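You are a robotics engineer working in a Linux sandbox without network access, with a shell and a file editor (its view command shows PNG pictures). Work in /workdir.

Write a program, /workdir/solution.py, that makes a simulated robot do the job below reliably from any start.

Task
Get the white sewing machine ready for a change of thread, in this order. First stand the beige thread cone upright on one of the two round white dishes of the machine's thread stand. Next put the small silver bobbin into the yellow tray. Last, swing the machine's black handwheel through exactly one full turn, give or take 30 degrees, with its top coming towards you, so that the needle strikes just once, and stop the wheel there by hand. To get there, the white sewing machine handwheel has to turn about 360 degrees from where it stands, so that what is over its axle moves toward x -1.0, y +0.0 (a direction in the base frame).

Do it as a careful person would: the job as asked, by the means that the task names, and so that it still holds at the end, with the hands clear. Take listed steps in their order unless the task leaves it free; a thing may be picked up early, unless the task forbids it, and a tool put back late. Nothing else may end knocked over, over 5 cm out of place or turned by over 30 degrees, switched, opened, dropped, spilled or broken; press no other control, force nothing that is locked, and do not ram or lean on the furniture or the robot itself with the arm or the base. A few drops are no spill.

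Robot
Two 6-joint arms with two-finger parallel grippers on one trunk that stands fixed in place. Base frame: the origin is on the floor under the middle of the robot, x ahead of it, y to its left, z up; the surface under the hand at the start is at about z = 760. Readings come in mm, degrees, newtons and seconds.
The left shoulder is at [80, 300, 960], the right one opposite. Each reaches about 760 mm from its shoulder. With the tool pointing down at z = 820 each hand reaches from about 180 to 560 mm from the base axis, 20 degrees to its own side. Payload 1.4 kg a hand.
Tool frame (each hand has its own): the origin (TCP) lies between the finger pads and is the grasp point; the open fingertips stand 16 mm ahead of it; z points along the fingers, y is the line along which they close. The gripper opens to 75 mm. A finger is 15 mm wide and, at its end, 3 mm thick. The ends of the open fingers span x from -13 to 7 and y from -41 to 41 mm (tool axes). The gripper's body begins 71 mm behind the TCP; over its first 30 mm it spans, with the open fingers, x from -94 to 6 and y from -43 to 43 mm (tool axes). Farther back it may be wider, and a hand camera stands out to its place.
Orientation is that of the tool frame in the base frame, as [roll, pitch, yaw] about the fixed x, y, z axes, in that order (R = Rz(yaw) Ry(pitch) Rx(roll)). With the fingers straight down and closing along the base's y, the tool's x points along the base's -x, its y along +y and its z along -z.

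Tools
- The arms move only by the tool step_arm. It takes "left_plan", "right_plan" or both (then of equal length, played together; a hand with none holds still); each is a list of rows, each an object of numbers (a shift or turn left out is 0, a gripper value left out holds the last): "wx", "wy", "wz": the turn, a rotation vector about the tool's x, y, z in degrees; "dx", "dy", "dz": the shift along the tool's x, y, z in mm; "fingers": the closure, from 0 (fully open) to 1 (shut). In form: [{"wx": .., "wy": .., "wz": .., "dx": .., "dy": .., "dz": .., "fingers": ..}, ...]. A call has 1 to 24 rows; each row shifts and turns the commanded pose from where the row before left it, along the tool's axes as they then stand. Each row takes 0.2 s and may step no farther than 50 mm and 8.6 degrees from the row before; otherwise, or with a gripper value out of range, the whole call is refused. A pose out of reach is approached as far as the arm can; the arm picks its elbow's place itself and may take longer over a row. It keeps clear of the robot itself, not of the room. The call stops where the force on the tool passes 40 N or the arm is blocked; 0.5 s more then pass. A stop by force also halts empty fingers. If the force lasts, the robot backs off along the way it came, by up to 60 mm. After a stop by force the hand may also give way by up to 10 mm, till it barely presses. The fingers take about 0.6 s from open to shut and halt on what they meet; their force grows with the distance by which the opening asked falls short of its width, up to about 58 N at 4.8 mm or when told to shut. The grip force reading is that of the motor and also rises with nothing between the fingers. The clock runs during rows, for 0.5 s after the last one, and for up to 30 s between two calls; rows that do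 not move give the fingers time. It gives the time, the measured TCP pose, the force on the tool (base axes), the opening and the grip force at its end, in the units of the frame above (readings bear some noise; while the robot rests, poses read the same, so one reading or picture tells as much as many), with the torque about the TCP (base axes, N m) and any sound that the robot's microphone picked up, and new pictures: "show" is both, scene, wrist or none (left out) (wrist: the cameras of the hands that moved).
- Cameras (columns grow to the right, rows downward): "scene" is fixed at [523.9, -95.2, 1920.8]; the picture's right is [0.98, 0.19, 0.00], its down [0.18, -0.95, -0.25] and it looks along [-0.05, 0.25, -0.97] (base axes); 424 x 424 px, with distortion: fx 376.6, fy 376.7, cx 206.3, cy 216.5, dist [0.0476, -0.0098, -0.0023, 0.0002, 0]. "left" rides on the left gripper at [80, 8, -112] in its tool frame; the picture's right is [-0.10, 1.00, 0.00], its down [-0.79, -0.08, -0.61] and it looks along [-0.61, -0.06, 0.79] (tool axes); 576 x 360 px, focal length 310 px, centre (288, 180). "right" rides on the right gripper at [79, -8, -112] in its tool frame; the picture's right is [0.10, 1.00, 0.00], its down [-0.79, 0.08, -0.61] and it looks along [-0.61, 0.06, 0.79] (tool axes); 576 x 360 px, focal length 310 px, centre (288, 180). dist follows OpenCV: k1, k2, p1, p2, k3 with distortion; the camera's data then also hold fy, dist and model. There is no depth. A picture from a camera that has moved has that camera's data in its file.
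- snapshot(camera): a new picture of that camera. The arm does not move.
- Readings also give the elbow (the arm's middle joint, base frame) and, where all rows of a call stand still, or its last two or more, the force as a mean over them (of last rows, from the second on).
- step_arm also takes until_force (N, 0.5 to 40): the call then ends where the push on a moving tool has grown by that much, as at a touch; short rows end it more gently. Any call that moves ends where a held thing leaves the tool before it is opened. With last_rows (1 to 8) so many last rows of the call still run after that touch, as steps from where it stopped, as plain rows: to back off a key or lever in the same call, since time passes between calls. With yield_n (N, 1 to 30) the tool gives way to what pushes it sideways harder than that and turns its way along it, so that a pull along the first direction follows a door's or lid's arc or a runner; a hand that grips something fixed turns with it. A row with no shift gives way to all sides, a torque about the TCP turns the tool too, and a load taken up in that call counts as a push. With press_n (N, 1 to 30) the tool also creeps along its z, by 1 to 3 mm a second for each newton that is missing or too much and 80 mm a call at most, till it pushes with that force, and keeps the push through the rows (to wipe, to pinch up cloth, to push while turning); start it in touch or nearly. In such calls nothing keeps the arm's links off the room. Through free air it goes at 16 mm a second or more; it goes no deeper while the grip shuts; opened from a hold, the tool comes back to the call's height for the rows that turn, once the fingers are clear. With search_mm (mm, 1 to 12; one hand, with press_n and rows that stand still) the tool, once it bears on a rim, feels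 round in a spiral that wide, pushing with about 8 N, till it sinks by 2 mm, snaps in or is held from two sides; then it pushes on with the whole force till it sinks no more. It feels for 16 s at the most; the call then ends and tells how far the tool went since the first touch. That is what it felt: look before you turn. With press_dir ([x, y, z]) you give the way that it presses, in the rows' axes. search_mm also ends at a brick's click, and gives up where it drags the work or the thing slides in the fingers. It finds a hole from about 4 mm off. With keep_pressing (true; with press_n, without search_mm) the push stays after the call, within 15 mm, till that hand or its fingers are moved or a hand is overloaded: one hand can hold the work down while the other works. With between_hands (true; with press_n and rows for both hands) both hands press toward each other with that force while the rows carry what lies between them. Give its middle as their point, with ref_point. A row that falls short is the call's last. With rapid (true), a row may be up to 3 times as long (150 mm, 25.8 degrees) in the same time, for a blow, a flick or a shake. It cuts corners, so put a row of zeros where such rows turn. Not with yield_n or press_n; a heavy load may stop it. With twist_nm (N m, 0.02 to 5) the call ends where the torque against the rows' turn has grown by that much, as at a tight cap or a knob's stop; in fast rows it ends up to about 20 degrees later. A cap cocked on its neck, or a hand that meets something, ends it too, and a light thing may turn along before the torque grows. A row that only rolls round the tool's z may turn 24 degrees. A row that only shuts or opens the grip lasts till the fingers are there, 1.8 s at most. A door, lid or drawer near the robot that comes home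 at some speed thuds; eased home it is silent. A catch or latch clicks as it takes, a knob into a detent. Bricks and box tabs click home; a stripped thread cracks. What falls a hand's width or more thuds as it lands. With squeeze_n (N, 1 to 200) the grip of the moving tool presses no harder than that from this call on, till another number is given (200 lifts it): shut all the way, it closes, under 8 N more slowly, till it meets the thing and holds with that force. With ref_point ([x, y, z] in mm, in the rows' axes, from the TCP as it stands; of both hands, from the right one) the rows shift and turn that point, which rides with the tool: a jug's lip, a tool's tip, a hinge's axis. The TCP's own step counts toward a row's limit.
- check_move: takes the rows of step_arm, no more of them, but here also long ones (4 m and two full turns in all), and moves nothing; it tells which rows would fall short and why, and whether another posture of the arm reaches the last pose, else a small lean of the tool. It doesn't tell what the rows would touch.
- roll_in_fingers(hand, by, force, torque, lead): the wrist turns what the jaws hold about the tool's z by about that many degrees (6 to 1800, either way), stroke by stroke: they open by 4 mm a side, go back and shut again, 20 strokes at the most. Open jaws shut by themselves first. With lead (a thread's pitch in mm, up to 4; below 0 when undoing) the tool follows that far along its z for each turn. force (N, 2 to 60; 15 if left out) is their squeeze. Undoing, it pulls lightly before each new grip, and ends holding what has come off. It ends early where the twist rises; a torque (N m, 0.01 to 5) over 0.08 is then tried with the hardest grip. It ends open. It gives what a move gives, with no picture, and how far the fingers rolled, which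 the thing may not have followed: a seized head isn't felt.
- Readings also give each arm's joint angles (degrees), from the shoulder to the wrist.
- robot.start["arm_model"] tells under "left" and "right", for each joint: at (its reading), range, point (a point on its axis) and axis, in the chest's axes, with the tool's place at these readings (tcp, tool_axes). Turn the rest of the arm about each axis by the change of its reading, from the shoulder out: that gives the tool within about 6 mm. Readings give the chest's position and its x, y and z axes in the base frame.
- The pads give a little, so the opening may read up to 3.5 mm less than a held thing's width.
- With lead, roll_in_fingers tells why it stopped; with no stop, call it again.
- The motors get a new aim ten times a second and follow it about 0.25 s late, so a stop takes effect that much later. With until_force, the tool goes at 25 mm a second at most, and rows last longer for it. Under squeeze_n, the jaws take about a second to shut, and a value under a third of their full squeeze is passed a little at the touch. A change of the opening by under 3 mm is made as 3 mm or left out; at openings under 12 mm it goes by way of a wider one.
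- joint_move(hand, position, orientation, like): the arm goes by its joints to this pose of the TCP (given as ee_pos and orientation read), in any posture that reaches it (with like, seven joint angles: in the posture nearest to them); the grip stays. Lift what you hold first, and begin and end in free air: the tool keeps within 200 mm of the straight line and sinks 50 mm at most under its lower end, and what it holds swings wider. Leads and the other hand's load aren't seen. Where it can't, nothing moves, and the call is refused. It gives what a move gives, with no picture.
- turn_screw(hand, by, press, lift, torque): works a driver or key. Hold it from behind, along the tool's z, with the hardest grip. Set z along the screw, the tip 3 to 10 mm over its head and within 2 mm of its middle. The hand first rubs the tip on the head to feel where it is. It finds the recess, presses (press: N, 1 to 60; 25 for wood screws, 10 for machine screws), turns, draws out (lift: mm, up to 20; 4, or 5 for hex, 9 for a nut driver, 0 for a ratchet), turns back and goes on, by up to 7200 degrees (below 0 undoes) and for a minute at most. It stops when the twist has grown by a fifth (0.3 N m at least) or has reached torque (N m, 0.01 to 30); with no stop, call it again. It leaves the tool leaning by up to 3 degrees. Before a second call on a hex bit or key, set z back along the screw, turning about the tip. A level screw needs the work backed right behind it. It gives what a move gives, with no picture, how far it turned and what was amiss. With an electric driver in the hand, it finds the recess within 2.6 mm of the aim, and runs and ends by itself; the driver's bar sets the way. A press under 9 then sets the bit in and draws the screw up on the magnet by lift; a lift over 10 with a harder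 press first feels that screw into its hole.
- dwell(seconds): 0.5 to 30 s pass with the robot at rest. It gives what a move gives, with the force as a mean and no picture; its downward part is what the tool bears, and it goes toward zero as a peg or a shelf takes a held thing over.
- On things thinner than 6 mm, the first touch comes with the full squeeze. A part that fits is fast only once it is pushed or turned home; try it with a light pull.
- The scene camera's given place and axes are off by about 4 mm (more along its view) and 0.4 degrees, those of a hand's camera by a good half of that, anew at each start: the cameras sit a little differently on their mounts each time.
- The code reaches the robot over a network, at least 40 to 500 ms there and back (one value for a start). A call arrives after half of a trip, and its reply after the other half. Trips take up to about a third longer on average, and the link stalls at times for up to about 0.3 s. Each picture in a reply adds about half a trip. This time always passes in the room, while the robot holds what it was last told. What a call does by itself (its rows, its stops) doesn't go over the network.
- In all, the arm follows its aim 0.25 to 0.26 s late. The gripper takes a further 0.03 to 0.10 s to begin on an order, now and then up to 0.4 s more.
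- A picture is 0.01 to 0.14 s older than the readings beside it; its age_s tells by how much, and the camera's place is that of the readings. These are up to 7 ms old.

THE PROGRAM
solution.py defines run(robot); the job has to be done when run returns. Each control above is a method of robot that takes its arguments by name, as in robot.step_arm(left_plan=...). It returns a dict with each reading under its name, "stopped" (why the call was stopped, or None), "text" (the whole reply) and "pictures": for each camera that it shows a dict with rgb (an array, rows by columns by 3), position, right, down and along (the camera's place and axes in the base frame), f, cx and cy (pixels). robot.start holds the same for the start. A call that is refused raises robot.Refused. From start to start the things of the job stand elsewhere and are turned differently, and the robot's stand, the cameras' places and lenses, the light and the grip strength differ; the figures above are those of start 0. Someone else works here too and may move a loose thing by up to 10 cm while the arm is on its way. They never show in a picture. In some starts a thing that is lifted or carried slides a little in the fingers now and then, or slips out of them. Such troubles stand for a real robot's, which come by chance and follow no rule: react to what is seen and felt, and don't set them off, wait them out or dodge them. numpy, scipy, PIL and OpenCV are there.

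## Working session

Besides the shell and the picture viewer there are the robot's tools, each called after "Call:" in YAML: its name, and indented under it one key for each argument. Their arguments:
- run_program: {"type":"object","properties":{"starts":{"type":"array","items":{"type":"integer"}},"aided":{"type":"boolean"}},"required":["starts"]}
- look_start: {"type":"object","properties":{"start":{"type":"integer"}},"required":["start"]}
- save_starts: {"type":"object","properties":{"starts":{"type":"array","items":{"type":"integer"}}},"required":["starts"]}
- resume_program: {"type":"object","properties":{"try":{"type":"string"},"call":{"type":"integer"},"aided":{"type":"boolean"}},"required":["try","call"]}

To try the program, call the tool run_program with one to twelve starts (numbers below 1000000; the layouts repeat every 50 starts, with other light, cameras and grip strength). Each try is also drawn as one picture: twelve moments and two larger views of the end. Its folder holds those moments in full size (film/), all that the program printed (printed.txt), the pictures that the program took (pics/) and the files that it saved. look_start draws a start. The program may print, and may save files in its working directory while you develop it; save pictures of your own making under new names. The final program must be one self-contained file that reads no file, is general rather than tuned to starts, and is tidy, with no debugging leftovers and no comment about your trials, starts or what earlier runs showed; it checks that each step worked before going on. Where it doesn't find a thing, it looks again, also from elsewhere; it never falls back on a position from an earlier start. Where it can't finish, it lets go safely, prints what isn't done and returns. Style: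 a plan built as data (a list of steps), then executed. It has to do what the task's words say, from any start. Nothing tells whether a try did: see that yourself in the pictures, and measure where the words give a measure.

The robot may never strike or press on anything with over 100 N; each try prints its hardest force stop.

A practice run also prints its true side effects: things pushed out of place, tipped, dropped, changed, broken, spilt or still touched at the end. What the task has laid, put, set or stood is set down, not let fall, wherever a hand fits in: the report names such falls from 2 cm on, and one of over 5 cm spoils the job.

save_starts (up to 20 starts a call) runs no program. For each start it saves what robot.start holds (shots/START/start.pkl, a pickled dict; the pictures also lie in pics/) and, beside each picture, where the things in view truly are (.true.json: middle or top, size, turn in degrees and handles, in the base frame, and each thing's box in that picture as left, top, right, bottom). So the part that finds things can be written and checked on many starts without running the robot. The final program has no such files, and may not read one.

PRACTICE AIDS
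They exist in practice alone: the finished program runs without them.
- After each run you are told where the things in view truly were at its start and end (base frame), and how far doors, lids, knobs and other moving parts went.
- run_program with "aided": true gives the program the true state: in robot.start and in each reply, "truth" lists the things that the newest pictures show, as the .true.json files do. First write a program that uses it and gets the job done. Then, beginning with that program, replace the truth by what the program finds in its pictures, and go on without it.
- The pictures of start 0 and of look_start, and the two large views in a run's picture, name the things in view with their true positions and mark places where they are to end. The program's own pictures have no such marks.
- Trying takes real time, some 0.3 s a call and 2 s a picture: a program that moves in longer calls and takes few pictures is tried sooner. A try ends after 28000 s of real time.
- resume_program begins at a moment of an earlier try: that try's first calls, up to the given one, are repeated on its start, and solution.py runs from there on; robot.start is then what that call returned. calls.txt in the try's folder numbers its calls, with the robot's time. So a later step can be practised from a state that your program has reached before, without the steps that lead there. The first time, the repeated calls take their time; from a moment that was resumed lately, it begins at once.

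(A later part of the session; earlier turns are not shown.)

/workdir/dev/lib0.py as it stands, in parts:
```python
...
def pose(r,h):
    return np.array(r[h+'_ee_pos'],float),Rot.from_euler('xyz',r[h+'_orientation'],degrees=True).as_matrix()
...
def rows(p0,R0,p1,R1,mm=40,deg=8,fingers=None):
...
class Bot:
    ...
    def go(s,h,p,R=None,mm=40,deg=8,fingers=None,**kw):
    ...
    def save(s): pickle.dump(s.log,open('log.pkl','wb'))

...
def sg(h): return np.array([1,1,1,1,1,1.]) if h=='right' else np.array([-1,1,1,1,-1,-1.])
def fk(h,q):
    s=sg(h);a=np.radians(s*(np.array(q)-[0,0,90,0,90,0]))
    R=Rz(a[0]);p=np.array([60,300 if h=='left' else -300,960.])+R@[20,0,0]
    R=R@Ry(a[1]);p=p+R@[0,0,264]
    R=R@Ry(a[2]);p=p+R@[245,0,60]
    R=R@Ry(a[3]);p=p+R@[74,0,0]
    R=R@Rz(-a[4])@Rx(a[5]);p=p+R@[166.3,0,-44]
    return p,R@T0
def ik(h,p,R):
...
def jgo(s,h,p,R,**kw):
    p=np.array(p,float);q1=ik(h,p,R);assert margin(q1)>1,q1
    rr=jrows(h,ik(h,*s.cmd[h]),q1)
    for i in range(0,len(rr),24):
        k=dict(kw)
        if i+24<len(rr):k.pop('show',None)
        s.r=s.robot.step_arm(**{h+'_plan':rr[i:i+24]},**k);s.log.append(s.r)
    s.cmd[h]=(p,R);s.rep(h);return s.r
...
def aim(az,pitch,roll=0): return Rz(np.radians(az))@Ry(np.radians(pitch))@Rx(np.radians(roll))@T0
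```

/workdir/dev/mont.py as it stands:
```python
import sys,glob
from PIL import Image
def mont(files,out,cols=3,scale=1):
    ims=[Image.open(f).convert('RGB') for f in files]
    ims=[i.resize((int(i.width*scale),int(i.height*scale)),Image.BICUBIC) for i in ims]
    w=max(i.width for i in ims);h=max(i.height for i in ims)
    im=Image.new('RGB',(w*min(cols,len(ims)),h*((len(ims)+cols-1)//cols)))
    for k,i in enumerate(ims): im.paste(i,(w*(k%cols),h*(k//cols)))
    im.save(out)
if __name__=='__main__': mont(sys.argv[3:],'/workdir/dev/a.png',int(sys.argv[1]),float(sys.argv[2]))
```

Call:
run_program:
  starts: [10]
  aided: true

```text
start 10: the program ran to its end; ended at 36 s after 22 calls; force stops 0; side effects: none; picture: runs/008_start10/film.png
truly, at the start (base frame, mm): thread cone middle [615.0, -115.0, 853.0], turned 38.0 degrees; white sewing machine thread stand top [765.0, -120.0, 966.0], turned -90.0 degrees; bobbin middle [411.0, -34.0, 785.0], turned -111.0 degrees; finished tray top [330.0, 55.0, 783.0], turned -88.0 degrees; white sewing machine handwheel middle [535.0, 51.0, 1005.0], turned to -0.0 degrees (shut 0.0, open 360.0); thread cone middle [380.0, -370.0, 845.0], turned 177.0 degrees; seam tape roll middle [550.0, -380.0, 766.0], turned 90.0 degrees; oil can middle [500.0, -500.0, 853.0], turned 130.0 degrees; white sewing machine reverse lever middle [457.0, 148.0, 855.0], turned to 0.0 degrees (shut 0.0, open 30.0); white sewing machine stitch dial middle [465.0, 135.0, 930.0], turned to 90.0 degrees (shut 0.0, open 180.0); thread cone middle [700.0, -400.0, 833.0], turned 27.0 degrees; white sewing machine bobbin cover middle [535.0, 353.0, 799.0], slid to 0.0 (shut 0.0, open 70.0); cross screwdriver middle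 [720.0, -315.0, 772.0], turned -180.0 degrees; parts tray middle [330.0, 55.0, 789.0], turned -88.0 degrees; white sewing machine foot lifter middle [496.0, 515.0, 912.0], turned to -0.0 degrees (shut 0.0, open 60.0); white sewing machine presser foot middle [543.0, 460.0, 831.0], slid to -0.0 (shut 0.0, open 18.0)
truly, at the end (base frame, mm): thread cone middle [615.0, -115.0, 853.0], turned 38.0 degrees; white sewing machine thread stand top [765.0, -120.0, 966.0], turned -90.0 degrees; bobbin middle [411.0, -34.0, 785.0], turned -111.0 degrees; finished tray top [330.0, 55.0, 783.0], turned -88.0 degrees; white sewing machine handwheel middle [535.0, 51.0, 1005.0], turned to 10.9 degrees (shut 0.0, open 360.0); white sewing machine reverse lever middle [457.0, 148.0, 855.0], turned to 0.0 degrees (shut 0.0, open 30.0); white sewing machine stitch dial middle [465.0, 135.0, 930.0], turned to 90.0 degrees (shut 0.0, open 180.0); white sewing machine bobbin cover middle [535.0, 353.0, 799.0], slid to 0.0 (shut 0.0, open 70.0); parts tray middle [330.0, 55.0, 789.0], turned -88.0 degrees; white sewing machine foot lifter middle [496.0, 515.0, 912.0], turned to -0.0 degrees (shut 0.0, open 60.0); white sewing machine presser foot middle [543.0, 460.0, 831.0], slid to -0.0 (shut 0.0, open 18.0); white sewing machine table power switch middle [275.0, -30.0, 685.0], turned to 0.0 degrees (shut 0.0, open 90.0); thread cone middle [380.0, -370.0, 845.0], turned 177.0 degrees; cross screwdriver middle [720.0, -315.0, 772.0], turned -180.0 degrees; seam tape roll middle [550.0, -380.0, 766.0], turned 90.0 degrees
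truly, parts that move: white sewing machine handwheel turns from 0 (shut) to 360 (open) degrees: -0 at the start, -1.4 to 10.9 on the way, 10.9 at the end; white sewing machine reverse lever turns from 0 (shut) to 30 (open) degrees: 0 at the start, 0 to 0 on the way, 0 at the end; white sewing machine stitch dial turns from 0 (shut) to 180 (open) degrees: 90 at the start, 90 to 90 on the way, 90 at the end; white sewing machine bobbin cover slides from 0 (shut) to 70 (open) mm: 0 at the start, 0 to 0 on the way, 0 at the end; white sewing machine foot lifter turns from 0 (shut) to 60 (open) degrees: -0 at the start, -0 to -0 on the way, -0 at the end; white sewing machine presser foot slides from 0 (shut) to 18 (open) mm: -0 at the start, -0 to -0 on the way, -0 at the end; white sewing machine table power switch turns from 0 (shut) to 90 (open) degrees: 0 at the start, 0 to 0 on the way, 0 at the end
.6, -2.6, -2.4] op 0.0 q [23.4, 26.9, 0.0, 80.1, 11.4, 47.0, -20.2] 
t=10.6 right cmd [ 529.9   18.9 1046.5] err [-3.5 -2.4  0.3] rot [-0.4  0.2  0.1] F [-7.0, -3.4, -2.9] op 0.0 q [23.8, 27.2, 0.0, 79.7, 11.3, 47.3, -20.0] 
t=11.4 right cmd [ 529.9   21.9 1046.5] err [-2.9 -1.8  1.1] rot [-0.3  0.1  0.1] F [-4.9, -3.8, -1.2] op 0.0 q [24.1, 27.5, 0.0, 79.2, 11.3, 47.6, -19.8] 
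t=12.3 right cmd [ 529.9   24.9 1046.5] err [-3.2 -3.2  1.4] rot [-0.3  0.1 -0. ] F [-6.4, -2.4, -1.6] op 0.0 q [24.4, 27.6, 0.0, 79.0, 11.3, 47.9, -19.5] 
t=13.1 right cmd [ 529.9   27.9 1046.5] err [-2.4 -5.9  2.5] rot [-0.3  0.1 -0.2] F [-6.2, -4.1, -2.9] op 0.0 q [24.4, 27.7, 0.0, 78.7, 11.5, 48.1, -19.4] 
t=13.9 right cmd [ 529.9   30.9 1046.5] err [-1.1 -8.6  2.4] rot [-0.4  0.2 -0.6] F [-7.1, -5.3, -2.1] op 0.0 q [24.4, 27.9, 0.0, 78.4, 11.5, 48.4, -19.2] 
t=16.4 right cmd [ 504.4   30.9 1035.9] err [13.9 -8.9  7.2] rot [ 0.  -2.2 -1.7] F [9.1, 2.3, 3.1] op 0.0 q [25.4, 24.1, 0.0, 86.6, 4.5, 50.7, -18.7] 
45 [0.1] []
t=18.9 right cmd [ 493.9   30.9 1010.5] err [15.3 -9.  20. ] rot [ 1.  -3.7 -1.9] F [3.2, -2.6, 3.9] op 0.0 q [25.8, 22.0, 0.0, 93.8, -2.8, 51.1, -18.2] 
90 [3.3] []
t=21.4 right cmd [504.4  30.9 985. ] err [  8.6 -10.4  31.4] rot [ 1.8 -3.8 -0.9] F [-8.7, -10.1, 4.8] op 0.0 q [25.1, 23.7, 0.0, 95.4, -6.4, 49.3, -18.2] 
135 [4.5] []
t=23.9 right cmd [529.9  30.9 974.5] err [  2.  -11.   19.5] rot [ 1.2 -1.2 -0.5] F [-9.4, -9.8, 3.7] op 0.0 q [23.8, 29.6, 0.0, 90.1, -4.3, 47.5, -18.6] 
180 [6.1] []
t=26.4 right cmd [555.3  30.9 985. ] err [ -2.1 -10.4   2.4] rot [-0.2  1.4 -0.5] F [-7.8, -4.6, -0.6] op 0.0 q [22.9, 35.4, 0.0, 80.3, 3.3, 46.8, -19.4] 
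225 [6.2] []
t=28.9 right cmd [ 565.9   30.9 1010.5] err [ -2.9 -10.1 -13.1] rot [-1.5  2.6 -1.1] F [-6.6, -4.3, -2.3] op 0.0 q [22.8, 37.7, 0.0, 72.7, 10.5, 47.5, -19.9] 
270 [8.0] []
t=31.4 right cmd [ 555.3   30.9 1035.9] err [  7.9  -9.5 -19.8] rot [-1.8  1.8 -2. ] F [4.7, -0.7, -1.0] op 0.0 q [23.1, 36.6, 0.0, 70.6, 13.1, 48.8, -19.9] 
315 [9.3] []
t=33.9 right cmd [ 529.9   30.9 1046.5] err [11.3 -9.9 -9.6] rot [-1.6  0.3 -2.4] F [8.0, 1.2, 0.7] op 0.0 q [24.3, 30.1, 0.0, 76.9, 11.5, 50.5, -19.4] 
360 [10.9] []
t=34.9 right cmd [ 529.9    0.9 1046.5] err [ 0.5  2.9 -2.1] rot [-0.3  0.2 -0. ] F [9.6, 4.6, 2.4] op 0.0 q [22.1, 26.9, 0.0, 80.5, 11.5, 45.9, -21.0] 
t=35.8 right cmd [ 529.9  -39.1 1046.5] err [ 5.1  0.6 -0.8] rot [-0.3  0.1 -0.4] F [6.1, 3.1, 0.5] op 0.0 q [16.9, 24.7, 0.0, 82.9, 13.8, 41.7, -24.5]
```

```bash
cd /workdir; python3 dev/mont.py 4 0.75 $(ls runs/008_start10/pics/*right.png | tail -12); head -12 runs/008_start10/printed.txt
```

```text
t=1.4 right cmd [ 540. -300. 1000.] err [-2.9  1.  -6.3] rot [-0.   1.4  0.2] F [-6.8, 0.1, -4.5] op 75.0 q [0.1, 36.2, 0.0, 54.1, 66.1, 89.9, -0.1] 
t=3.2 right cmd [ 480. -130. 1100.] err [ 0.4 -0.3  0.6] rot [-0.2  0.8  0.3] F [5.5, 2.4, 3.1] op 75.0 q [22.4, 13.2, 0.0, 70.5, 52.1, 91.5, 1.5] 
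t=5.5 right cmd [ 529.9  -39.1 1046.5] err [-2.3  1.6  8.9] rot [-0.2 -0.5 -0.1] F [-1.2, 1.2, 4.0] op 75.0 q [17.3, 22.9, 0.0, 83.6, 14.4, 41.8, -24.5] 
t=7.2 right cmd [ 529.9  -39.1 1046.5] err [-2.2  1.5  8.8] rot [-0.2 -0.5 -0.1] F [-0.2, 0.8, 1.7] op 0.0 q [17.2, 22.9, 0.0, 83.6, 14.3, 41.8, -24.5] 
t=8.0 right cmd [ 529.9    0.9 1046.5] err [-4.2 -0.5 -1.8] rot [-0.4  0.5  0. ] F [-7.9, -2.3, -2.8] op 0.0 q [21.9, 25.9, 0.0, 81.7, 12.0, 45.7, -21.2] 
t=8.9 right cmd [ 529.9   12.9 1046.5] err [-4.6 -1.8  0.2] rot [-0.4  0.2  0.1] F [-5.2, -2.9, -2.5] op 0.0 q [23.2, 26.4, 0.0, 80.7, 11.4, 46.8, -20.4] 
t=9.8 right cmd [ 529.9   15.9 1046.5] err [-3.3 -2.4  0. ] rot [-0.4  0.2  0.1] F [-4.6, -2.6, -2.4] op 0.0 q [23.4, 26.9, 0.0, 80.1, 11.4, 47.0, -20.2] 
t=10.6 right cmd [ 529.9   18.9 1046.5] err [-3.5 -2.4  0.3] rot [-0.4  0.2  0.1] F [-7.0, -3.4, -2.9] op 0.0 q [23.8, 27.2, 0.0, 79.7, 11.3, 47.3, -20.0] 
t=11.4 right cmd [ 529.9   21.9 1046.5] err [-2.9 -1.8  1.1] rot [-0.3  0.1  0.1] F [-4.9, -3.8, -1.2] op 0.0 q [24.1, 27.5, 0.0, 79.2, 11.3, 47.6, -19.8] 
t=12.3 right cmd [ 529.9   24.9 1046.5] err [-3.2 -3.2  1.4] rot [-0.3  0.1 -0. ] F [-6.4, -2.4, -1.6] op 0.0 q [24.4, 27.6, 0.0, 79.0, 11.3, 47.9, -19.5] 
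t=13.1 right cmd [ 529.9   27.9 1046.5] err [-2.4 -5.9  2.5] rot [-0.3  0.1 -0.2] F [-6.2, -4.1, -2.9] op 0.0 q [24.4, 27.7, 0.0, 78.7, 11.5, 48.1, -19.4] 
t=13.9 right cmd [ 529.9   30.9 1046.5] err [-1.1 -8.6  2.4] rot [-0.4  0.2 -0.6] F [-7.1, -5.3, -2.1] op 0.0 q [24.4, 27.9, 0.0, 78.4, 11.5, 48.4, -19.2] 
```

View /workdir/dev/a.png

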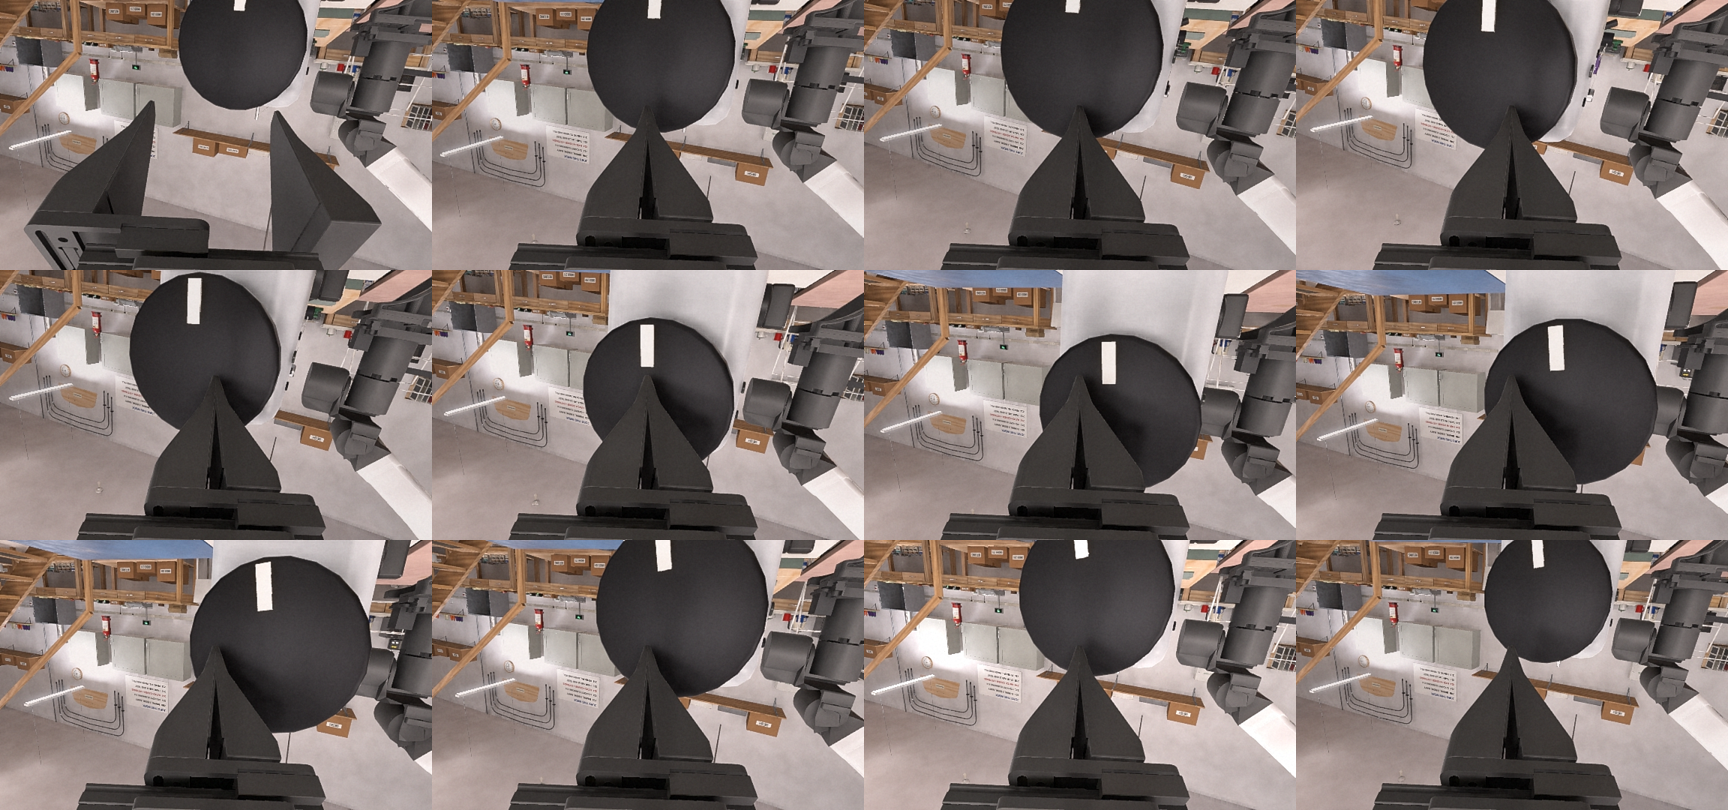

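```bash
cd /workdir; cat runs/008_start10/calls.txt | head -8 | cut -c1-300; cat >> dev/lib0.py <<'E'
def jac(h,q,off=np.zeros(3)):
    p,R=fk(h,q);p=p+R@off;J=np.zeros((6,6))
    for i in range(6):
        d=np.array(q,float);d[i]+=1e-3;p2,R2=fk(h,d);p2=p2+R2@off
        J[:3,i]=(p2-p)/1000/np.radians(1e-3);J[3:,i]=Rot.from_matrix(R2@R.T).as_rotvec()/np.radians(1e-3)
    return J
def qof(r,h): return np.array(r[h+'_joint angles'])[[0,1,3,4,5,6]]
E
python3 - <<'E'
import sys,re;sys.path.insert(0,'/workdir/dev')
from lib0 import *
np.set_printoptions(precision=2,suppress=True,linewidth=170)
L=pickle.load(open('runs/008_start10/log.pkl','rb'))
cm=[np.array([float(x) for x in re.search(r'cmd \[(.*?)\]',l).group(1).split()]) for l in open('runs/008_start10/printed.txt') if 'cmd' in l]
h='right';R=aim(70,20)
for r,c in list(zip(L,cm))[2:]:
    q=qof(r,h);qc=ik(h,c,R);J=jac(h,q)
    w=np.r_[r[h+'_ft_force'],r[h+'_ft_torque']]
    print(qc-q,-J.T@w)
print(L[14]['text'])
E
```

```text
1 1.4 s step_arm
2 3.2 s step_arm
3 5.5 s step_arm
4 7.2 s step_arm
5 8.0 s step_arm
6 8.9 s step_arm
7 9.8 s step_arm
8 10.6 s step_arm
[-0.39  0.73  0.8  -1.21 -0.51  0.02] [-0.76  1.93  1.33  0.33  0.37 -0.2 ]
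[-0.29  0.73  0.8  -1.11 -0.51  0.02] [-0.41  0.79  0.62  0.19  0.17 -0.07]
[-0.15  0.47 -0.6  -0.81 -0.21  0.23] [-1.35 -0.84 -2.46 -1.62  0.75 -0.32]
[-0.06  0.97 -0.91 -0.53 -0.09  0.35] [-0.34 -0.84 -1.94 -1.23  0.4  -0.17]
[ 0.09  0.73 -0.66 -0.6   0.02  0.37] [-0.29 -0.88 -1.83 -1.15  0.34 -0.18]
[ 0.03  0.7  -0.62 -0.55  0.02  0.39] [-0.68 -0.85 -2.33 -1.49  0.58 -0.23]
[ 0.07  0.67 -0.49 -0.6   0.02  0.4 ] [ 0.16 -0.13 -1.39 -1.01  0.32 -0.12]
[ 0.11  0.85 -0.67 -0.64  0.02  0.31] [-1.03 -0.21 -1.61 -1.12  0.68 -0.17]
[ 0.44  1.04 -0.76 -0.87  0.12  0.42] [-0.16 -0.85 -2.21 -1.39  0.42 -0.12]
[ 0.78  1.12 -0.86 -0.9   0.12  0.43] [ 0.11 -0.25 -2.01 -1.39  0.49 -0.1 ]
[ 1.18 -0.23  1.07  0.58 -0.93  0.77] [ 1.95  0.87  2.75  1.7  -0.98  0.31]
[ 1.4   0.88  1.22  1.28 -0.78  0.63] [ 2.22  2.01  2.05  1.   -0.53  0.22]
[1.48 2.74 0.42 0.76 0.47 0.27] [ 1.76  3.27 -0.18 -0.53  0.59 -0.16]
[ 1.38  2.41 -0.49 -0.15  1.02 -0.17] [ 1.61  2.53 -0.83 -0.86  0.7  -0.25]
[ 1.01  1.14 -0.59 -1.85  0.59 -0.16] [-0.31 -0.18 -2.02 -1.4   0.73 -0.33]
[ 0.62  0.23 -1.2  -2.02 -0.54  0.03] [ 0.03 -1.07 -2.32 -1.52  0.38 -0.24]
[ 0.81 -1.63 -0.04 -0.95 -1.41  0.34] [ 1.88 -0.78  0.24  0.43 -0.77  0.23]
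[ 0.88 -1.08  0.64 -0.9  -1.98  0.63] [ 2.07 -0.25  1.44  1.15 -1.02  0.29]
[-0.35 -0.53  0.6  -0.31 -0.41  0.03] [ 0.86  0.33  2.54  1.77 -0.88  0.28]
[ 0.01 -1.07  1.5  -0.61 -0.41  0.02] [ 0.24 -0.28  1.28  1.05 -0.58  0.21]
time: 21.4
left_ee_pos: [306.9, 298.5, 884.3]
left_orientation: [179.9, 0.4, 179.4]
left_ft_force: [0.3, 0.3, 0.2]
left_ft_torque: [0.03, 0.03, -0.01]
left_opening: 75.0
left_grasp_force: 0.1
left_joint angles: [0.5, 7.9, 0.0, 118.4, 53.3, 90.1, -0.1]
left_elbow: [116.0, 300.1, 1222.0]
right_ee_pos: [513.0, 20.5, 1016.4]
right_orientation: [-170.2, 72.8, -101.6]
right_ft_force: [-8.7, -10.1, 4.8]
right_ft_torque: [0.06, -0.05, 0.03]
right_opening: 0.0
right_grasp_force: 41.0
right_joint angles: [25.1, 23.7, 0.0, 95.4, -6.4, 49.3, -18.2]
right_elbow: [173.9, -245.9, 1201.9]
right joints allow a turn about the tool's z of: [130.0, -100.0]
chest position: [-0.2, -0.3, 960.0]
chest axes: [[1.0, 0.0, 0.0002], [0.0, 1.0, 0.0003], [-0.0002, -0.0003, 1.0]]
```

```bash
cd /workdir; cat > solution.py <<'E'
import sys,os
sys.path.insert(0,'/workdir/dev')
from lib0 import *
def run(robot):
    b=Bot(robot);h='right'
    b.jgo(h,[540,-300,1000],aim(0,65))
    b.jgo(h,[480,-130,1100],aim(20,45))
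    R=aim(70,20);C=np.array([535,35,1005.])
    tip=lambda a,d,r=40:C+[-r*np.sin(np.radians(a)),d,r*np.cos(np.radians(a))]-16*R[:,2]
    b.jgo(h,tip(0,-60),R,show='wrist')
    b.go(h,tip(0,-60),R,fingers=1)
    b.go(h,tip(0,-20),R)
    b.go(h,tip(0,0),R)
    d=0;pd=[float(x) for x in R.T@[0,1,0]]
    def rep(a):
        p,Q=pose(b.r,h);t=p+16*Q[:,2]-C
        print(a,'now',[x['now'] for x in b.r['truth'] if 'handwheel' in x['name']],'tip r %.1f ang %.0f y %.1f'%(np.hypot(t[0],t[2]),np.degrees(np.arctan2(-t[0],t[2]))%360,t[1]),b.r['right_ft_force'],b.r['time'],b.r['stopped'],[l for l in b.r['text'].split('\n') if ':' not in l[:24] and 'allow' not in l]);b.log.append(b.r)
    b.r=robot.step_arm(right_plan=[{}]*10,press_n=12,press_dir=pd,show='wrist');rep(0)
    for a in range(0,400,45):
        rr=[]
        for k in range(9): rr+=rows(tip(a+5*k,d,44),R,tip(a+5*k+5,d,44),R)
        b.r=robot.step_arm(right_plan=rr,show='wrist',press_n=12,press_dir=pd);rep(a+45)
    for i in range(4):
        b.r=robot.step_arm(right_plan=rows(tip(0,0),R,tip(0,-20),R),show='wrist');rep(0)
    b.save()
E
```

```text
(no output)
```

Call:
run_program:
  starts: [10]
  aided: true

```text
start 10: the program ran to its end; ended at 38 s after 20 calls; force stops 0; side effects: none; picture: runs/009_start10/film.png
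truly, at the start (base frame, mm): thread cone middle [615.0, -115.0, 853.0], turned 38.0 degrees; white sewing machine thread stand top [765.0, -120.0, 966.0], turned -90.0 degrees; bobbin middle [411.0, -34.0, 785.0], turned -111.0 degrees; finished tray top [330.0, 55.0, 783.0], turned -88.0 degrees; white sewing machine handwheel middle [535.0, 51.0, 1005.0], turned to -0.0 degrees (shut 0.0, open 360.0); thread cone middle [380.0, -370.0, 845.0], turned 177.0 degrees; seam tape roll middle [550.0, -380.0, 766.0], turned 90.0 degrees; oil can middle [500.0, -500.0, 853.0], turned 130.0 degrees; white sewing machine reverse lever middle [457.0, 148.0, 855.0], turned to 0.0 degrees (shut 0.0, open 30.0); white sewing machine stitch dial middle [465.0, 135.0, 930.0], turned to 90.0 degrees (shut 0.0, open 180.0); thread cone middle [700.0, -400.0, 833.0], turned 27.0 degrees; white sewing machine bobbin cover middle [535.0, 353.0, 799.0], slid to 0.0 (shut 0.0, open 70.0); cross screwdriver middle [720.0, -315.0, 772.0], turned -180.0 degrees; parts tray middle [330.0, 55.0, 789.0], turned -88.0 degrees; white sewing machine foot lifter middle [496.0, 515.0, 912.0], turned to -0.0 degrees (shut 0.0, open 60.0); white sewing machine presser foot middle [543.0, 460.0, 831.0], slid to -0.0 (shut 0.0, open 18.0)
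truly, at the end (base frame, mm): thread cone middle [615.0, -115.0, 853.0], turned 38.0 degrees; white sewing machine thread stand top [765.0, -120.0, 966.0], turned -90.0 degrees; bobbin middle [411.0, -34.0, 785.0], turned -111.0 degrees; finished tray top [330.0, 55.0, 783.0], turned -88.0 degrees; white sewing machine handwheel middle [535.0, 51.0, 1005.0], turned to -91.8 degrees (shut 0.0, open 360.0); white sewing machine stitch dial middle [465.0, 135.0, 930.0], turned to 90.0 degrees (shut 0.0, open 180.0); white sewing machine reverse lever middle [457.0, 148.0, 855.0], turned to 0.0 degrees (shut 0.0, open 30.0); white sewing machine bobbin cover middle [535.0, 353.0, 799.0], slid to 0.0 (shut 0.0, open 70.0); parts tray middle [330.0, 55.0, 789.0], turned -88.0 degrees; white sewing machine foot lifter middle [496.0, 515.0, 912.0], turned to -0.0 degrees (shut 0.0, open 60.0); white sewing machine presser foot middle [543.0, 460.0, 831.0], slid to -0.0 (shut 0.0, open 18.0); white sewing machine table power switch middle [275.0, -30.0, 685.0], turned to 0.0 degrees (shut 0.0, open 90.0); cross screwdriver middle [720.0, -315.0, 772.0], turned -180.0 degrees
truly, parts that move: white sewing machine handwheel turns from 0 (shut) to 360 (open) degrees: -0 at the start, -138.1 to -0 on the way, -91.8 at the end; white sewing machine reverse lever turns from 0 (shut) to 30 (open) degrees: 0 at the start, 0 to 0 on the way, 0 at the end; white sewing machine stitch dial turns from 0 (shut) to 180 (open) degrees: 90 at the start, 90 to 90 on the way, 90 at the end; white sewing machine bobbin cover slides from 0 (shut) to 70 (open) mm: 0 at the start, 0 to 0 on the way, 0 at the end; white sewing machine foot lifter turns from 0 (shut) to 60 (open) degrees: -0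 at the start, -0 to -0 on the way, -0 at the end; white sewing machine presser foot slides from 0 (shut) to 18 (open) mm: -0 at the start, -0 to -0 on the way, -0 at the end; white sewing machine table power switch turns from 0 (shut) to 90 (open) degrees: 0 at the start, 0 to 0 on the way, 0 at the end
t=1.4 right cmd [ 540. -300. 1000.] err [-2.9  1.  -6.3] rot [-0.   1.4  0.2] F [-6.8, 0.1, -4.5] op 75.0 q [0.1, 36.2, 0.0, 54.1, 66.1, 89.9, -0.1] 
t=3.2 right cmd [ 480. -130. 1100.] err [ 0.4 -0.3  0.6] rot [-0.2  0.8  0.3] F [5.5, 2.4, 3.1] op 75.0 q [22.4, 13.2, 0.0, 70.5, 52.1, 91.5, 1.5] 
t=5.5 right cmd [ 529.9  -39.1 1050.5] err [-1.9  1.7  8.3] rot [-0.1 -0.6 -0.1] F [-1.1, 0.8, 3.0] op 75.0 q [17.3, 22.9, 0.0, 82.9, 15.0, 41.8, -24.5] 
t=7.0 right cmd [ 529.9  -39.1 1050.5] err [-2.3  1.4  5.9] rot [-0.1 -0.4 -0.1] F [-0.2, 0.2, 1.2] op 0.0 q [17.3, 22.9, 0.0, 83.3, 14.7, 41.8, -24.5] 
t=7.8 right cmd [ 529.9    0.9 1050.5] err [-4.5 -0.5 -1.3] rot [-0.4  0.3  0.1] F [-8.0, -3.5, -2.6] op 0.0 q [21.9, 25.6, 0.0, 81.2, 12.5, 45.7, -21.2] 
t=8.7 right cmd [ 529.9   20.9 1050.5] err [-4.7 -1.1  0.2] rot [-0.3  0.1  0.1] F [-6.7, -3.5, -3.1] op 0.0 q [24.2, 27.1, 0.0, 79.1, 11.9, 47.7, -19.7] 
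0 now [-21.2] tip r 41.5 ang 341 y 3.4 [-4.8, -10.8, -0.9] 11.3 None []
45 now [-30.7] tip r 41.2 ang 333 y 5.7 [5.6, -11.5, 5.8] 13.8 None []
90 now [-45.1] tip r 40.2 ang 316 y 7.5 [4.9, -15.0, 5.9] 16.3 None []
135 now [-127.6] tip r 46.9 ang 230 y 6.6 [3.9, -12.4, 1.8] 18.8 None []
180 now [-138.1] tip r 59.5 ang 219 y 9.4 [-10.5, -18.1, 3.5] 21.4 None []
225 now [-137.0] tip r 67.6 ang 224 y 11.4 [-12.3, -17.0, 1.4] 23.9 None []
270 now [-123.7] tip r 68.6 ang 244 y 16.0 [-3.9, -11.0, -1.6] 26.4 None []
315 now [-105.0] tip r 71.5 ang 277 y 31.2 [-2.0, -13.4, -2.8] 28.9 None []
360 now [-95.6] tip r 72.6 ang 285 y 32.9 [11.3, -11.2, 1.8] 31.4 None []
405 now [-91.8] tip r 78.9 ang 285 y 22.2 [-1.2, -2.4, -1.2] 34.4 stopped in row 9 (right hand): the arm was blocked (hand on something outside); the commanded pose is now the measured one ['stopped in row 9 (right hand): the arm was blocked (hand on something outside); the commanded pose is now the measured one']
0 now [-91.8] tip r 70.1 ang 285 y 13.0 [9.3, 4.9, 2.3] 35.3 None []
0 now [-91.8] tip r 59.6 ang 289 y -2.4 [9.4, 6.3, 2.5] 36.2 None []
0 now [-91.8] tip r 54.3 ang 295 y -20.9 [7.1, 3.3, 1.8] 37.1 None []
0 now [-91.8] tip r 49.2 ang 304 y -39.0 [6.8, 3.4, 3.1] 38.0 None []
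```

```bash
cd /workdir; cat > solution.py <<'E'
import sys,os
sys.path.insert(0,'/workdir/dev')
from lib0 import *
def run(robot):
    np.set_printoptions(precision=2,suppress=True,linewidth=170)
    b=Bot(robot);h='right'
    b.jgo(h,[540,-300,1000],aim(0,65))
    b.jgo(h,[480,-130,1100],aim(20,45))
    R=aim(60,20);C=np.array([535,35,1005.])
    b.jgo(h,C+[0,-60,0]-16*R[:,2],R)
    b.go(h,C+[0,-20,0]-16*R[:,2],R,fingers=1)
    b.go(h,C-16*R[:,2],R)
    q0=ik(h,*b.cmd[h]);J=jac(h,q0,[0,0,16])[:3]
    K=np.array([80,80,80,20,20,20.])
    D=[]
    for F in [[0,4,0],[0,8,0],[0,12,0],[0,16,0],[6,16,0],[0,16,0],[-6,16,0],[0,16,0],[0,16,6],[0,16,0],[0,16,-6],[0,16,0],[0,20,0],[0,10,0],[0,0,0]]:
        qc=q0+sg(h)**2*np.degrees(J.T@F/K)
        rr=rows(*b.cmd[h],*fk(h,qc),mm=10,deg=2)+[{}]*6
        r=robot.step_arm(right_plan=rr);b.cmd[h]=fk(h,qc)
        q=qof(r,h);p,Q=pose(r,h)
        print(F,'tip',p+16*Q[:,2]-C,'dq',qc-q,'F',r['right_ft_force'],'tau',-jac(h,q,[0,0,16])[:3].T@r['right_ft_force'],r['stopped'])
        D.append((qc,q,r['right_ft_force']))
        if r['stopped']: break
    pickle.dump(D,open('D.pkl','wb'))
    b.go(h,C+[0,-40,0]-16*R[:,2],R)
E
```

```text
(no output)
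```

Call:
run_program:
  starts: [10]
  aided: true

```text
start 10: the program ran to its end; ended at 46 s after 21 calls; force stops 0; side effects: none; picture: runs/010_start10/film.png
truly, at the start (base frame, mm): thread cone middle [615.0, -115.0, 853.0], turned 38.0 degrees; white sewing machine thread stand top [765.0, -120.0, 966.0], turned -90.0 degrees; bobbin middle [411.0, -34.0, 785.0], turned -111.0 degrees; finished tray top [330.0, 55.0, 783.0], turned -88.0 degrees; white sewing machine handwheel middle [535.0, 51.0, 1005.0], turned to -0.0 degrees (shut 0.0, open 360.0); thread cone middle [380.0, -370.0, 845.0], turned 177.0 degrees; seam tape roll middle [550.0, -380.0, 766.0], turned 90.0 degrees; oil can middle [500.0, -500.0, 853.0], turned 130.0 degrees; white sewing machine reverse lever middle [457.0, 148.0, 855.0], turned to 0.0 degrees (shut 0.0, open 30.0); white sewing machine stitch dial middle [465.0, 135.0, 930.0], turned to 90.0 degrees (shut 0.0, open 180.0); thread cone middle [700.0, -400.0, 833.0], turned 27.0 degrees; white sewing machine bobbin cover middle [535.0, 353.0, 799.0], slid to 0.0 (shut 0.0, open 70.0); cross screwdriver middle [720.0, -315.0, 772.0], turned -180.0 degrees; parts tray middle [330.0, 55.0, 789.0], turned -88.0 degrees; white sewing machine foot lifter middle [496.0, 515.0, 912.0], turned to -0.0 degrees (shut 0.0, open 60.0); white sewing machine presser foot middle [543.0, 460.0, 831.0], slid to -0.0 (shut 0.0, open 18.0)
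truly, at the end (base frame, mm): thread cone middle [615.0, -115.0, 853.0], turned 38.0 degrees; white sewing machine thread stand top [765.0, -120.0, 966.0], turned -90.0 degrees; bobbin middle [411.0, -34.0, 785.0], turned -111.0 degrees; finished tray top [330.0, 55.0, 783.0], turned -88.0 degrees; white sewing machine handwheel middle [535.0, 51.0, 1005.0], turned to -0.2 degrees (shut 0.0, open 360.0); white sewing machine stitch dial middle [465.0, 135.0, 930.0], turned to 90.0 degrees (shut 0.0, open 180.0); white sewing machine reverse lever middle [457.0, 148.0, 855.0], turned to 0.0 degrees (shut 0.0, open 30.0); white sewing machine bobbin cover middle [535.0, 353.0, 799.0], slid to 0.0 (shut 0.0, open 70.0); parts tray middle [330.0, 55.0, 789.0], turned -88.0 degrees; white sewing machine foot lifter middle [496.0, 515.0, 912.0], turned to -0.0 degrees (shut 0.0, open 60.0); white sewing machine presser foot middle [543.0, 460.0, 831.0], slid to -0.0 (shut 0.0, open 18.0); white sewing machine table power switch middle [275.0, -30.0, 685.0], turned to 0.0 degrees (shut 0.0, open 90.0); thread cone middle [380.0, -370.0, 845.0], turned 177.0 degrees; cross screwdriver middle [720.0, -315.0, 772.0], turned -180.0 degrees; seam tape roll middle [550.0, -380.0, 766.0], turned 90.0 degrees
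truly, parts that move: white sewing machine handwheel turns from 0 (shut) to 360 (open) degrees: -0 at the start, -0.2 to -0 on the way, -0.2 at the end; white sewing machine reverse lever turns from 0 (shut) to 30 (open) degrees: 0 at the start, 0 to 0 on the way, 0 at the end; white sewing machine stitch dial turns from 0 (shut) to 180 (open) degrees: 90 at the start, 90 to 90 on the way, 90 at the end; white sewing machine bobbin cover slides from 0 (shut) to 70 (open) mm: 0 at the start, 0 to 0 on the way, 0 at the end; white sewing machine foot lifter turns from 0 (shut) to 60 (open) degrees: -0 at the start, -0 to -0 on the way, -0 at the end; white sewing machine presser foot slides from 0 (shut) to 18 (open) mm: -0 at the start, -0 to -0 on the way, -0 at the end; white sewing machine table power switch turns from 0 (shut) to 90 (open) degrees: 0 at the start, 0 to 0 on the way, 0 at the end
3.1, 56.1, -14.2] 
t=7.6 right cmd [ 527.48   21.98 1010.47] err [-0.68 -3.08  1.73] rot [-0.21  0.24  0.38] F [-4.8, -3.8, -0.5] op 0.0 q [26.3, 24.7, 0.0, 92.4, -3.1, 58.3, -13.1] 
[0, 4, 0] tip [-2.   -1.15  1.75] dq [ 1.47  0.38 -0.02 -1.71 -0.8   0.39] F [-0.4, -4.7, 1.7] tau [ 2.09  1.05  0.28  0.   -0.39  0.09] None
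[0, 8, 0] tip [-2.51 -0.03  2.18] dq [ 2.73  0.44 -0.27 -2.39 -2.04  0.65] F [-1.4, -7.8, 1.3] tau [ 3.22  0.94 -0.34 -0.38 -0.59  0.12] None
[0, 12, 0] tip [-3.49  1.46  2.38] dq [ 3.79  0.7  -0.72 -2.78 -3.68  0.8 ] F [-0.3, -11.2, 2.0] tau [ 5.18  1.36 -0.14 -0.32 -1.1   0.23] None
[0, 16, 0] tip [-4.26  2.75  2.6 ] dq [ 4.75  0.95 -0.97 -3.77 -5.93  0.95] F [0.5, -15.5, 1.6] tau [ 7.46  1.21 -0.58 -0.58 -1.71  0.36] None
[6, 16, 0] tip [-2.68  1.3   3.  ] dq [ 3.41  1.13 -1.72 -5.81 -3.68  0.5 ] F [-4.2, -12.9, 1.3] tau [ 4.68  1.18 -1.28 -1.04 -0.78  0.13] None
[0, 16, 0] tip [-4.25  2.24  2.6 ] dq [ 4.75  0.95 -0.97 -3.87 -6.03  1.15] F [-1.0, -14.4, 1.6] tau [ 6.44  1.24 -0.74 -0.7  -1.38  0.28] None
[-6, 16, 0] tip [-5.56  3.33  2.65] dq [ 5.99  0.88 -0.23 -2.02 -8.78  1.91] F [0.0, -17.1, 1.1] tau [ 8.04  0.99 -1.04 -0.86 -1.84  0.38] None
[0, 16, 0] tip [-4.08  2.25  2.67] dq [ 4.55  0.95 -0.47 -4.77 -6.63  1.25] F [-3.6, -15.6, 0.1] tau [ 6.13  0.56 -1.96 -1.41 -1.22  0.21] None
[0, 16, 6] tip [-3.64  2.25  4.82] dq [ 4.55 -1.33 -2.28 -8.18 -7.22  1.25] F [-2.1, -16.2, -4.6] tau [ 6.92 -2.08 -3.84 -2.19 -1.65  0.28] None
[0, 16, 0] tip [-4.25  2.39  2.79] dq [ 4.45  0.95 -0.37 -5.17 -6.93  1.35] F [-0.5, -14.3, 3.7] tau [ 6.56  2.38  0.28 -0.24 -1.4   0.3 ] None
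[0, 16, -6] tip [-4.44  2.11  0.34] dq [ 4.45  3.34  0.93 -0.85 -6.34  1.15] F [-2.1, -14.5, 8.0] tau [ 6.11  4.82  1.88  0.42 -1.05  0.25] None
[0, 16, 0] tip [-4.21  2.14  2.65] dq [ 4.55  1.15 -1.17 -3.77 -6.83  1.25] F [-1.0, -14.4, 1.7] tau [ 6.45  1.3  -0.7  -0.68 -1.41  0.29] None
[0, 20, 0] tip [-4.61  3.62  3.  ] dq [ 5.71  1.11 -1.22 -4.85 -8.27  1.6 ] F [-3.7, -19.5, 1.1] tau [ 7.92  1.19 -1.91 -1.47 -1.61  0.3 ] None
[0, 10, 0] tip [-3.01  0.44  2.24] dq [ 2.61  0.97 -0.5  -3.44 -5.36  0.97] F [-1.4, -9.3, 2.2] tau [ 3.92  1.48 -0.09 -0.32 -0.78  0.16] None
[0, 0, 0] tip [-0.57 -3.41  1.69] dq [-0.09  0.72  0.13 -1.52 -1.35  0.24] F [-1.4, -0.6, 0.5] tau [-0.18  0.35 -0.07 -0.11  0.15 -0.04] None
t=46.4 right cmd [ 527.48  -18.02 1010.47] err [ 0.22  1.32 -7.57] rot [-0.51  1.09 -0.32] F [6.6, 2.8, -0.4] op 0.0 q [22.1, 22.4, 0.0, 97.0, -3.5, 55.0, -14.8]
```

```bash
cd /workdir; cat > solution.py <<'E'
import sys,os
sys.path.insert(0,'/workdir/dev')
from lib0 import *
def run(robot):
    b=Bot(robot);h='right'
    b.jgo(h,[540,-300,1000],aim(0,65))
    b.jgo(h,[480,-130,1100],aim(20,45))
    R=aim(65,20);C=np.array([535,35,1005.])
    tip=lambda a,d,r=38:C+[-r*np.sin(np.radians(a)),d,r*np.cos(np.radians(a))]-16*R[:,2]
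    b.jgo(h,tip(0,-60),R,show='wrist')
    b.go(h,tip(0,-60),R,fingers=1)
    b.go(h,tip(0,-20),R)
    b.go(h,tip(0,0),R)
    K=np.array([80,80,80,10,10,10.])
    def cmd(a,fn,ft):
        q=ik(h,tip(a,0.3*fn),R);t=np.array([-np.cos(np.radians(a)),0,-np.sin(np.radians(a))])
        return fk(h,q+np.degrees(jac(h,q,[0,0,16])[:3].T@(np.array([0,fn,0])+ft*t)/K))
    def do(L,a):
        rr=[]
        for c in L: rr+=rows(*b.cmd[h],*c);b.cmd[h]=c
        b.r=robot.step_arm(right_plan=rr,show='wrist')
        p,Q=pose(b.r,h);t=p+16*Q[:,2]-C
        print(a,'now',[x['now'] for x in b.r['truth'] if 'handwheel' in x['name']],'tip r %.1f ang %.0f y %.1f'%(np.hypot(t[0],t[2]),np.degrees(np.arctan2(-t[0],t[2]))%360,t[1]),b.r['right_ft_force'],b.r['time'],b.r['stopped'],[l for l in b.r['text'].split('\n')[17:] if 'chest' not in l and 'allow' not in l]);b.log.append(b.r)
    do([cmd(0,f,0) for f in range(1,14)],0)
    for a in range(0,360,30):
        do([cmd(a+5*k+5,13,2) for k in range(6)],a+30)
    do([cmd(360,f,0) for f in range(13,-1,-1)],360)
    do([(tip(0,-20),R)],360)
    b.save()
E
```

```text
(no output)
```

Call:
run_program:
  starts: [10]
  aided: true

```text
start 10: the program ran to its end; ended at 39 s after 21 calls; force stops 0; side effects: none; picture: runs/011_start10/film.png
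truly, at the start (base frame, mm): thread cone middle [615.0, -115.0, 853.0], turned 38.0 degrees; white sewing machine thread stand top [765.0, -120.0, 966.0], turned -90.0 degrees; bobbin middle [411.0, -34.0, 785.0], turned -111.0 degrees; finished tray top [330.0, 55.0, 783.0], turned -88.0 degrees; white sewing machine handwheel middle [535.0, 51.0, 1005.0], turned to -0.0 degrees (shut 0.0, open 360.0); thread cone middle [380.0, -370.0, 845.0], turned 177.0 degrees; seam tape roll middle [550.0, -380.0, 766.0], turned 90.0 degrees; oil can middle [500.0, -500.0, 853.0], turned 130.0 degrees; white sewing machine reverse lever middle [457.0, 148.0, 855.0], turned to 0.0 degrees (shut 0.0, open 30.0); white sewing machine stitch dial middle [465.0, 135.0, 930.0], turned to 90.0 degrees (shut 0.0, open 180.0); thread cone middle [700.0, -400.0, 833.0], turned 27.0 degrees; white sewing machine bobbin cover middle [535.0, 353.0, 799.0], slid to 0.0 (shut 0.0, open 70.0); cross screwdriver middle [720.0, -315.0, 772.0], turned -180.0 degrees; parts tray middle [330.0, 55.0, 789.0], turned -88.0 degrees; white sewing machine foot lifter middle [496.0, 515.0, 912.0], turned to -0.0 degrees (shut 0.0, open 60.0); white sewing machine presser foot middle [543.0, 460.0, 831.0], slid to -0.0 (shut 0.0, open 18.0)
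truly, at the end (base frame, mm): thread cone middle [615.0, -115.0, 853.0], turned 38.0 degrees; white sewing machine thread stand top [765.0, -120.0, 966.0], turned -90.0 degrees; bobbin middle [411.0, -34.0, 785.0], turned -111.0 degrees; finished tray top [330.0, 55.0, 783.0], turned -88.0 degrees; white sewing machine handwheel middle [535.0, 51.0, 1005.0], turned to 341.4 degrees (shut 0.0, open 360.0); white sewing machine stitch dial middle [465.0, 135.0, 930.0], turned to 90.0 degrees (shut 0.0, open 180.0); white sewing machine reverse lever middle [457.0, 148.0, 855.0], turned to 0.0 degrees (shut 0.0, open 30.0); white sewing machine bobbin cover middle [535.0, 353.0, 799.0], slid to 0.0 (shut 0.0, open 70.0); parts tray middle [330.0, 55.0, 789.0], turned -88.0 degrees; white sewing machine foot lifter middle [496.0, 515.0, 912.0], turned to -0.0 degrees (shut 0.0, open 60.0); white sewing machine presser foot middle [543.0, 460.0, 831.0], slid to -0.0 (shut 0.0, open 18.0); white sewing machine table power switch middle [275.0, -30.0, 685.0], turned to 0.0 degrees (shut 0.0, open 90.0)
truly, parts that move: white sewing machine handwheel turns from 0 (shut) to 360 (open) degrees: -0 at the start, -0.4 to 341.4 on the way, 341.4 at the end; white sewing machine reverse lever turns from 0 (shut) to 30 (open) degrees: 0 at the start, 0 to 0 on the way, 0 at the end; white sewing machine stitch dial turns from 0 (shut) to 180 (open) degrees: 90 at the start, 90 to 90 on the way, 90 at the end; white sewing machine bobbin cover slides from 0 (shut) to 70 (open) mm: 0 at the start, 0 to 0 on the way, 0 at the end; white sewing machine foot lifter turns from 0 (shut) to 60 (open) degrees: -0 at the start, -0 to -0 on the way, -0 at the end; white sewing machine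 presser foot slides from 0 (shut) to 18 (open) mm: -0 at the start, -0 to -0 on the way, -0 at the end; white sewing machine table power switch turns from 0 (shut) to 90 (open) degrees: 0 at the start, 0 to 0 on the way, 0 at the end
t=1.4 right cmd [ 540. -300. 1000.] err [-2.2  0.5 -3.4] rot [0.1 0.7 0. ] F [-6.6, 0.3, -3.5] op 75.0 q [0.0, 35.7, 0.0, 54.4, 65.6, 89.9, 0.1] 
t=3.2 right cmd [ 480. -130. 1100.] err [ 0.4 -0.5  0.9] rot [-0.2  0.9  0.4] F [0.9, 0.7, 0.4] op 75.0 q [22.3, 13.3, 0.0, 70.2, 52.3, 91.3, 1.4] 
t=5.4 right cmd [ 528.6  -38.6 1048.5] err [-0.7  0.9  7.9] rot [-0.1 -0.4 -0.1] F [3.9, 1.6, 4.1] op 75.0 q [18.3, 20.4, 0.0, 87.6, 9.7, 47.1, -20.2] 
t=6.9 right cmd [ 528.6  -38.6 1048.5] err [-0.9  0.6  6.8] rot [-0.1 -0.3 -0.1] F [0.3, 0.4, 1.2] op 0.0 q [18.3, 20.4, 0.0, 87.7, 9.8, 47.1, -20.2] 
t=7.7 right cmd [ 528.6    1.4 1048.5] err [-3.6 -1.1 -2. ] rot [-0.5  0.6 -0.1] F [-2.8, -2.0, 0.0] op 0.0 q [23.1, 23.3, 0.0, 85.5, 8.2, 51.2, -17.4] 
t=8.6 right cmd [ 528.6   21.4 1048.5] err [-3.3 -1.7  2.3] rot [ 0.1 -0.   0.1] F [-0.5, -1.1, -0.4] op 0.0 q [25.3, 24.7, 0.0, 83.5, 7.1, 52.9, -15.8] 
0 now [-0.4] tip r 41.5 ang 9 y 5.6 [-2.6, -13.5, 1.3] 11.8 None []
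30 now [12.5] tip r 42.0 ang 24 y 5.6 [8.5, -9.0, 5.2] 13.7 None []
60 now [31.6] tip r 43.0 ang 46 y 5.4 [8.7, -11.4, 5.2] 15.6 None []
90 now [57.8] tip r 44.7 ang 75 y 4.9 [-0.1, -13.9, 4.7] 17.5 None []
120 now [101.2] tip r 49.4 ang 117 y 4.6 [-1.0, -13.5, 2.5] 19.4 None []
150 now [132.5] tip r 51.5 ang 146 y 4.6 [-10.9, -16.2, -0.7] 21.3 None []
180 now [159.2] tip r 52.0 ang 171 y 4.8 [-8.2, -14.1, -1.8] 23.2 None []
210 now [181.9] tip r 51.1 ang 191 y 5.0 [-7.2, -14.3, -3.9] 25.1 None []
240 now [200.0] tip r 49.2 ang 208 y 5.5 [-11.2, -15.6, -4.6] 27.1 None []
270 now [243.5] tip r 41.8 ang 250 y 5.1 [-0.9, -10.6, -5.7] 29.0 None []
300 now [280.1] tip r 38.9 ang 289 y 5.2 [4.1, -10.3, -4.6] 30.9 None []
330 now [311.4] tip r 36.8 ang 323 y 5.3 [9.0, -9.2, 1.0] 32.8 None []
360 now [341.4] tip r 36.7 ang 358 y 5.1 [7.3, -10.5, 2.2] 34.7 None []
360 now [341.4] tip r 33.0 ang 355 y -0.5 [2.9, 0.8, 1.8] 38.2 None []
360 now [341.4] tip r 33.7 ang 357 y -17.1 [3.9, 1.9, -0.5] 39.1 None []
```

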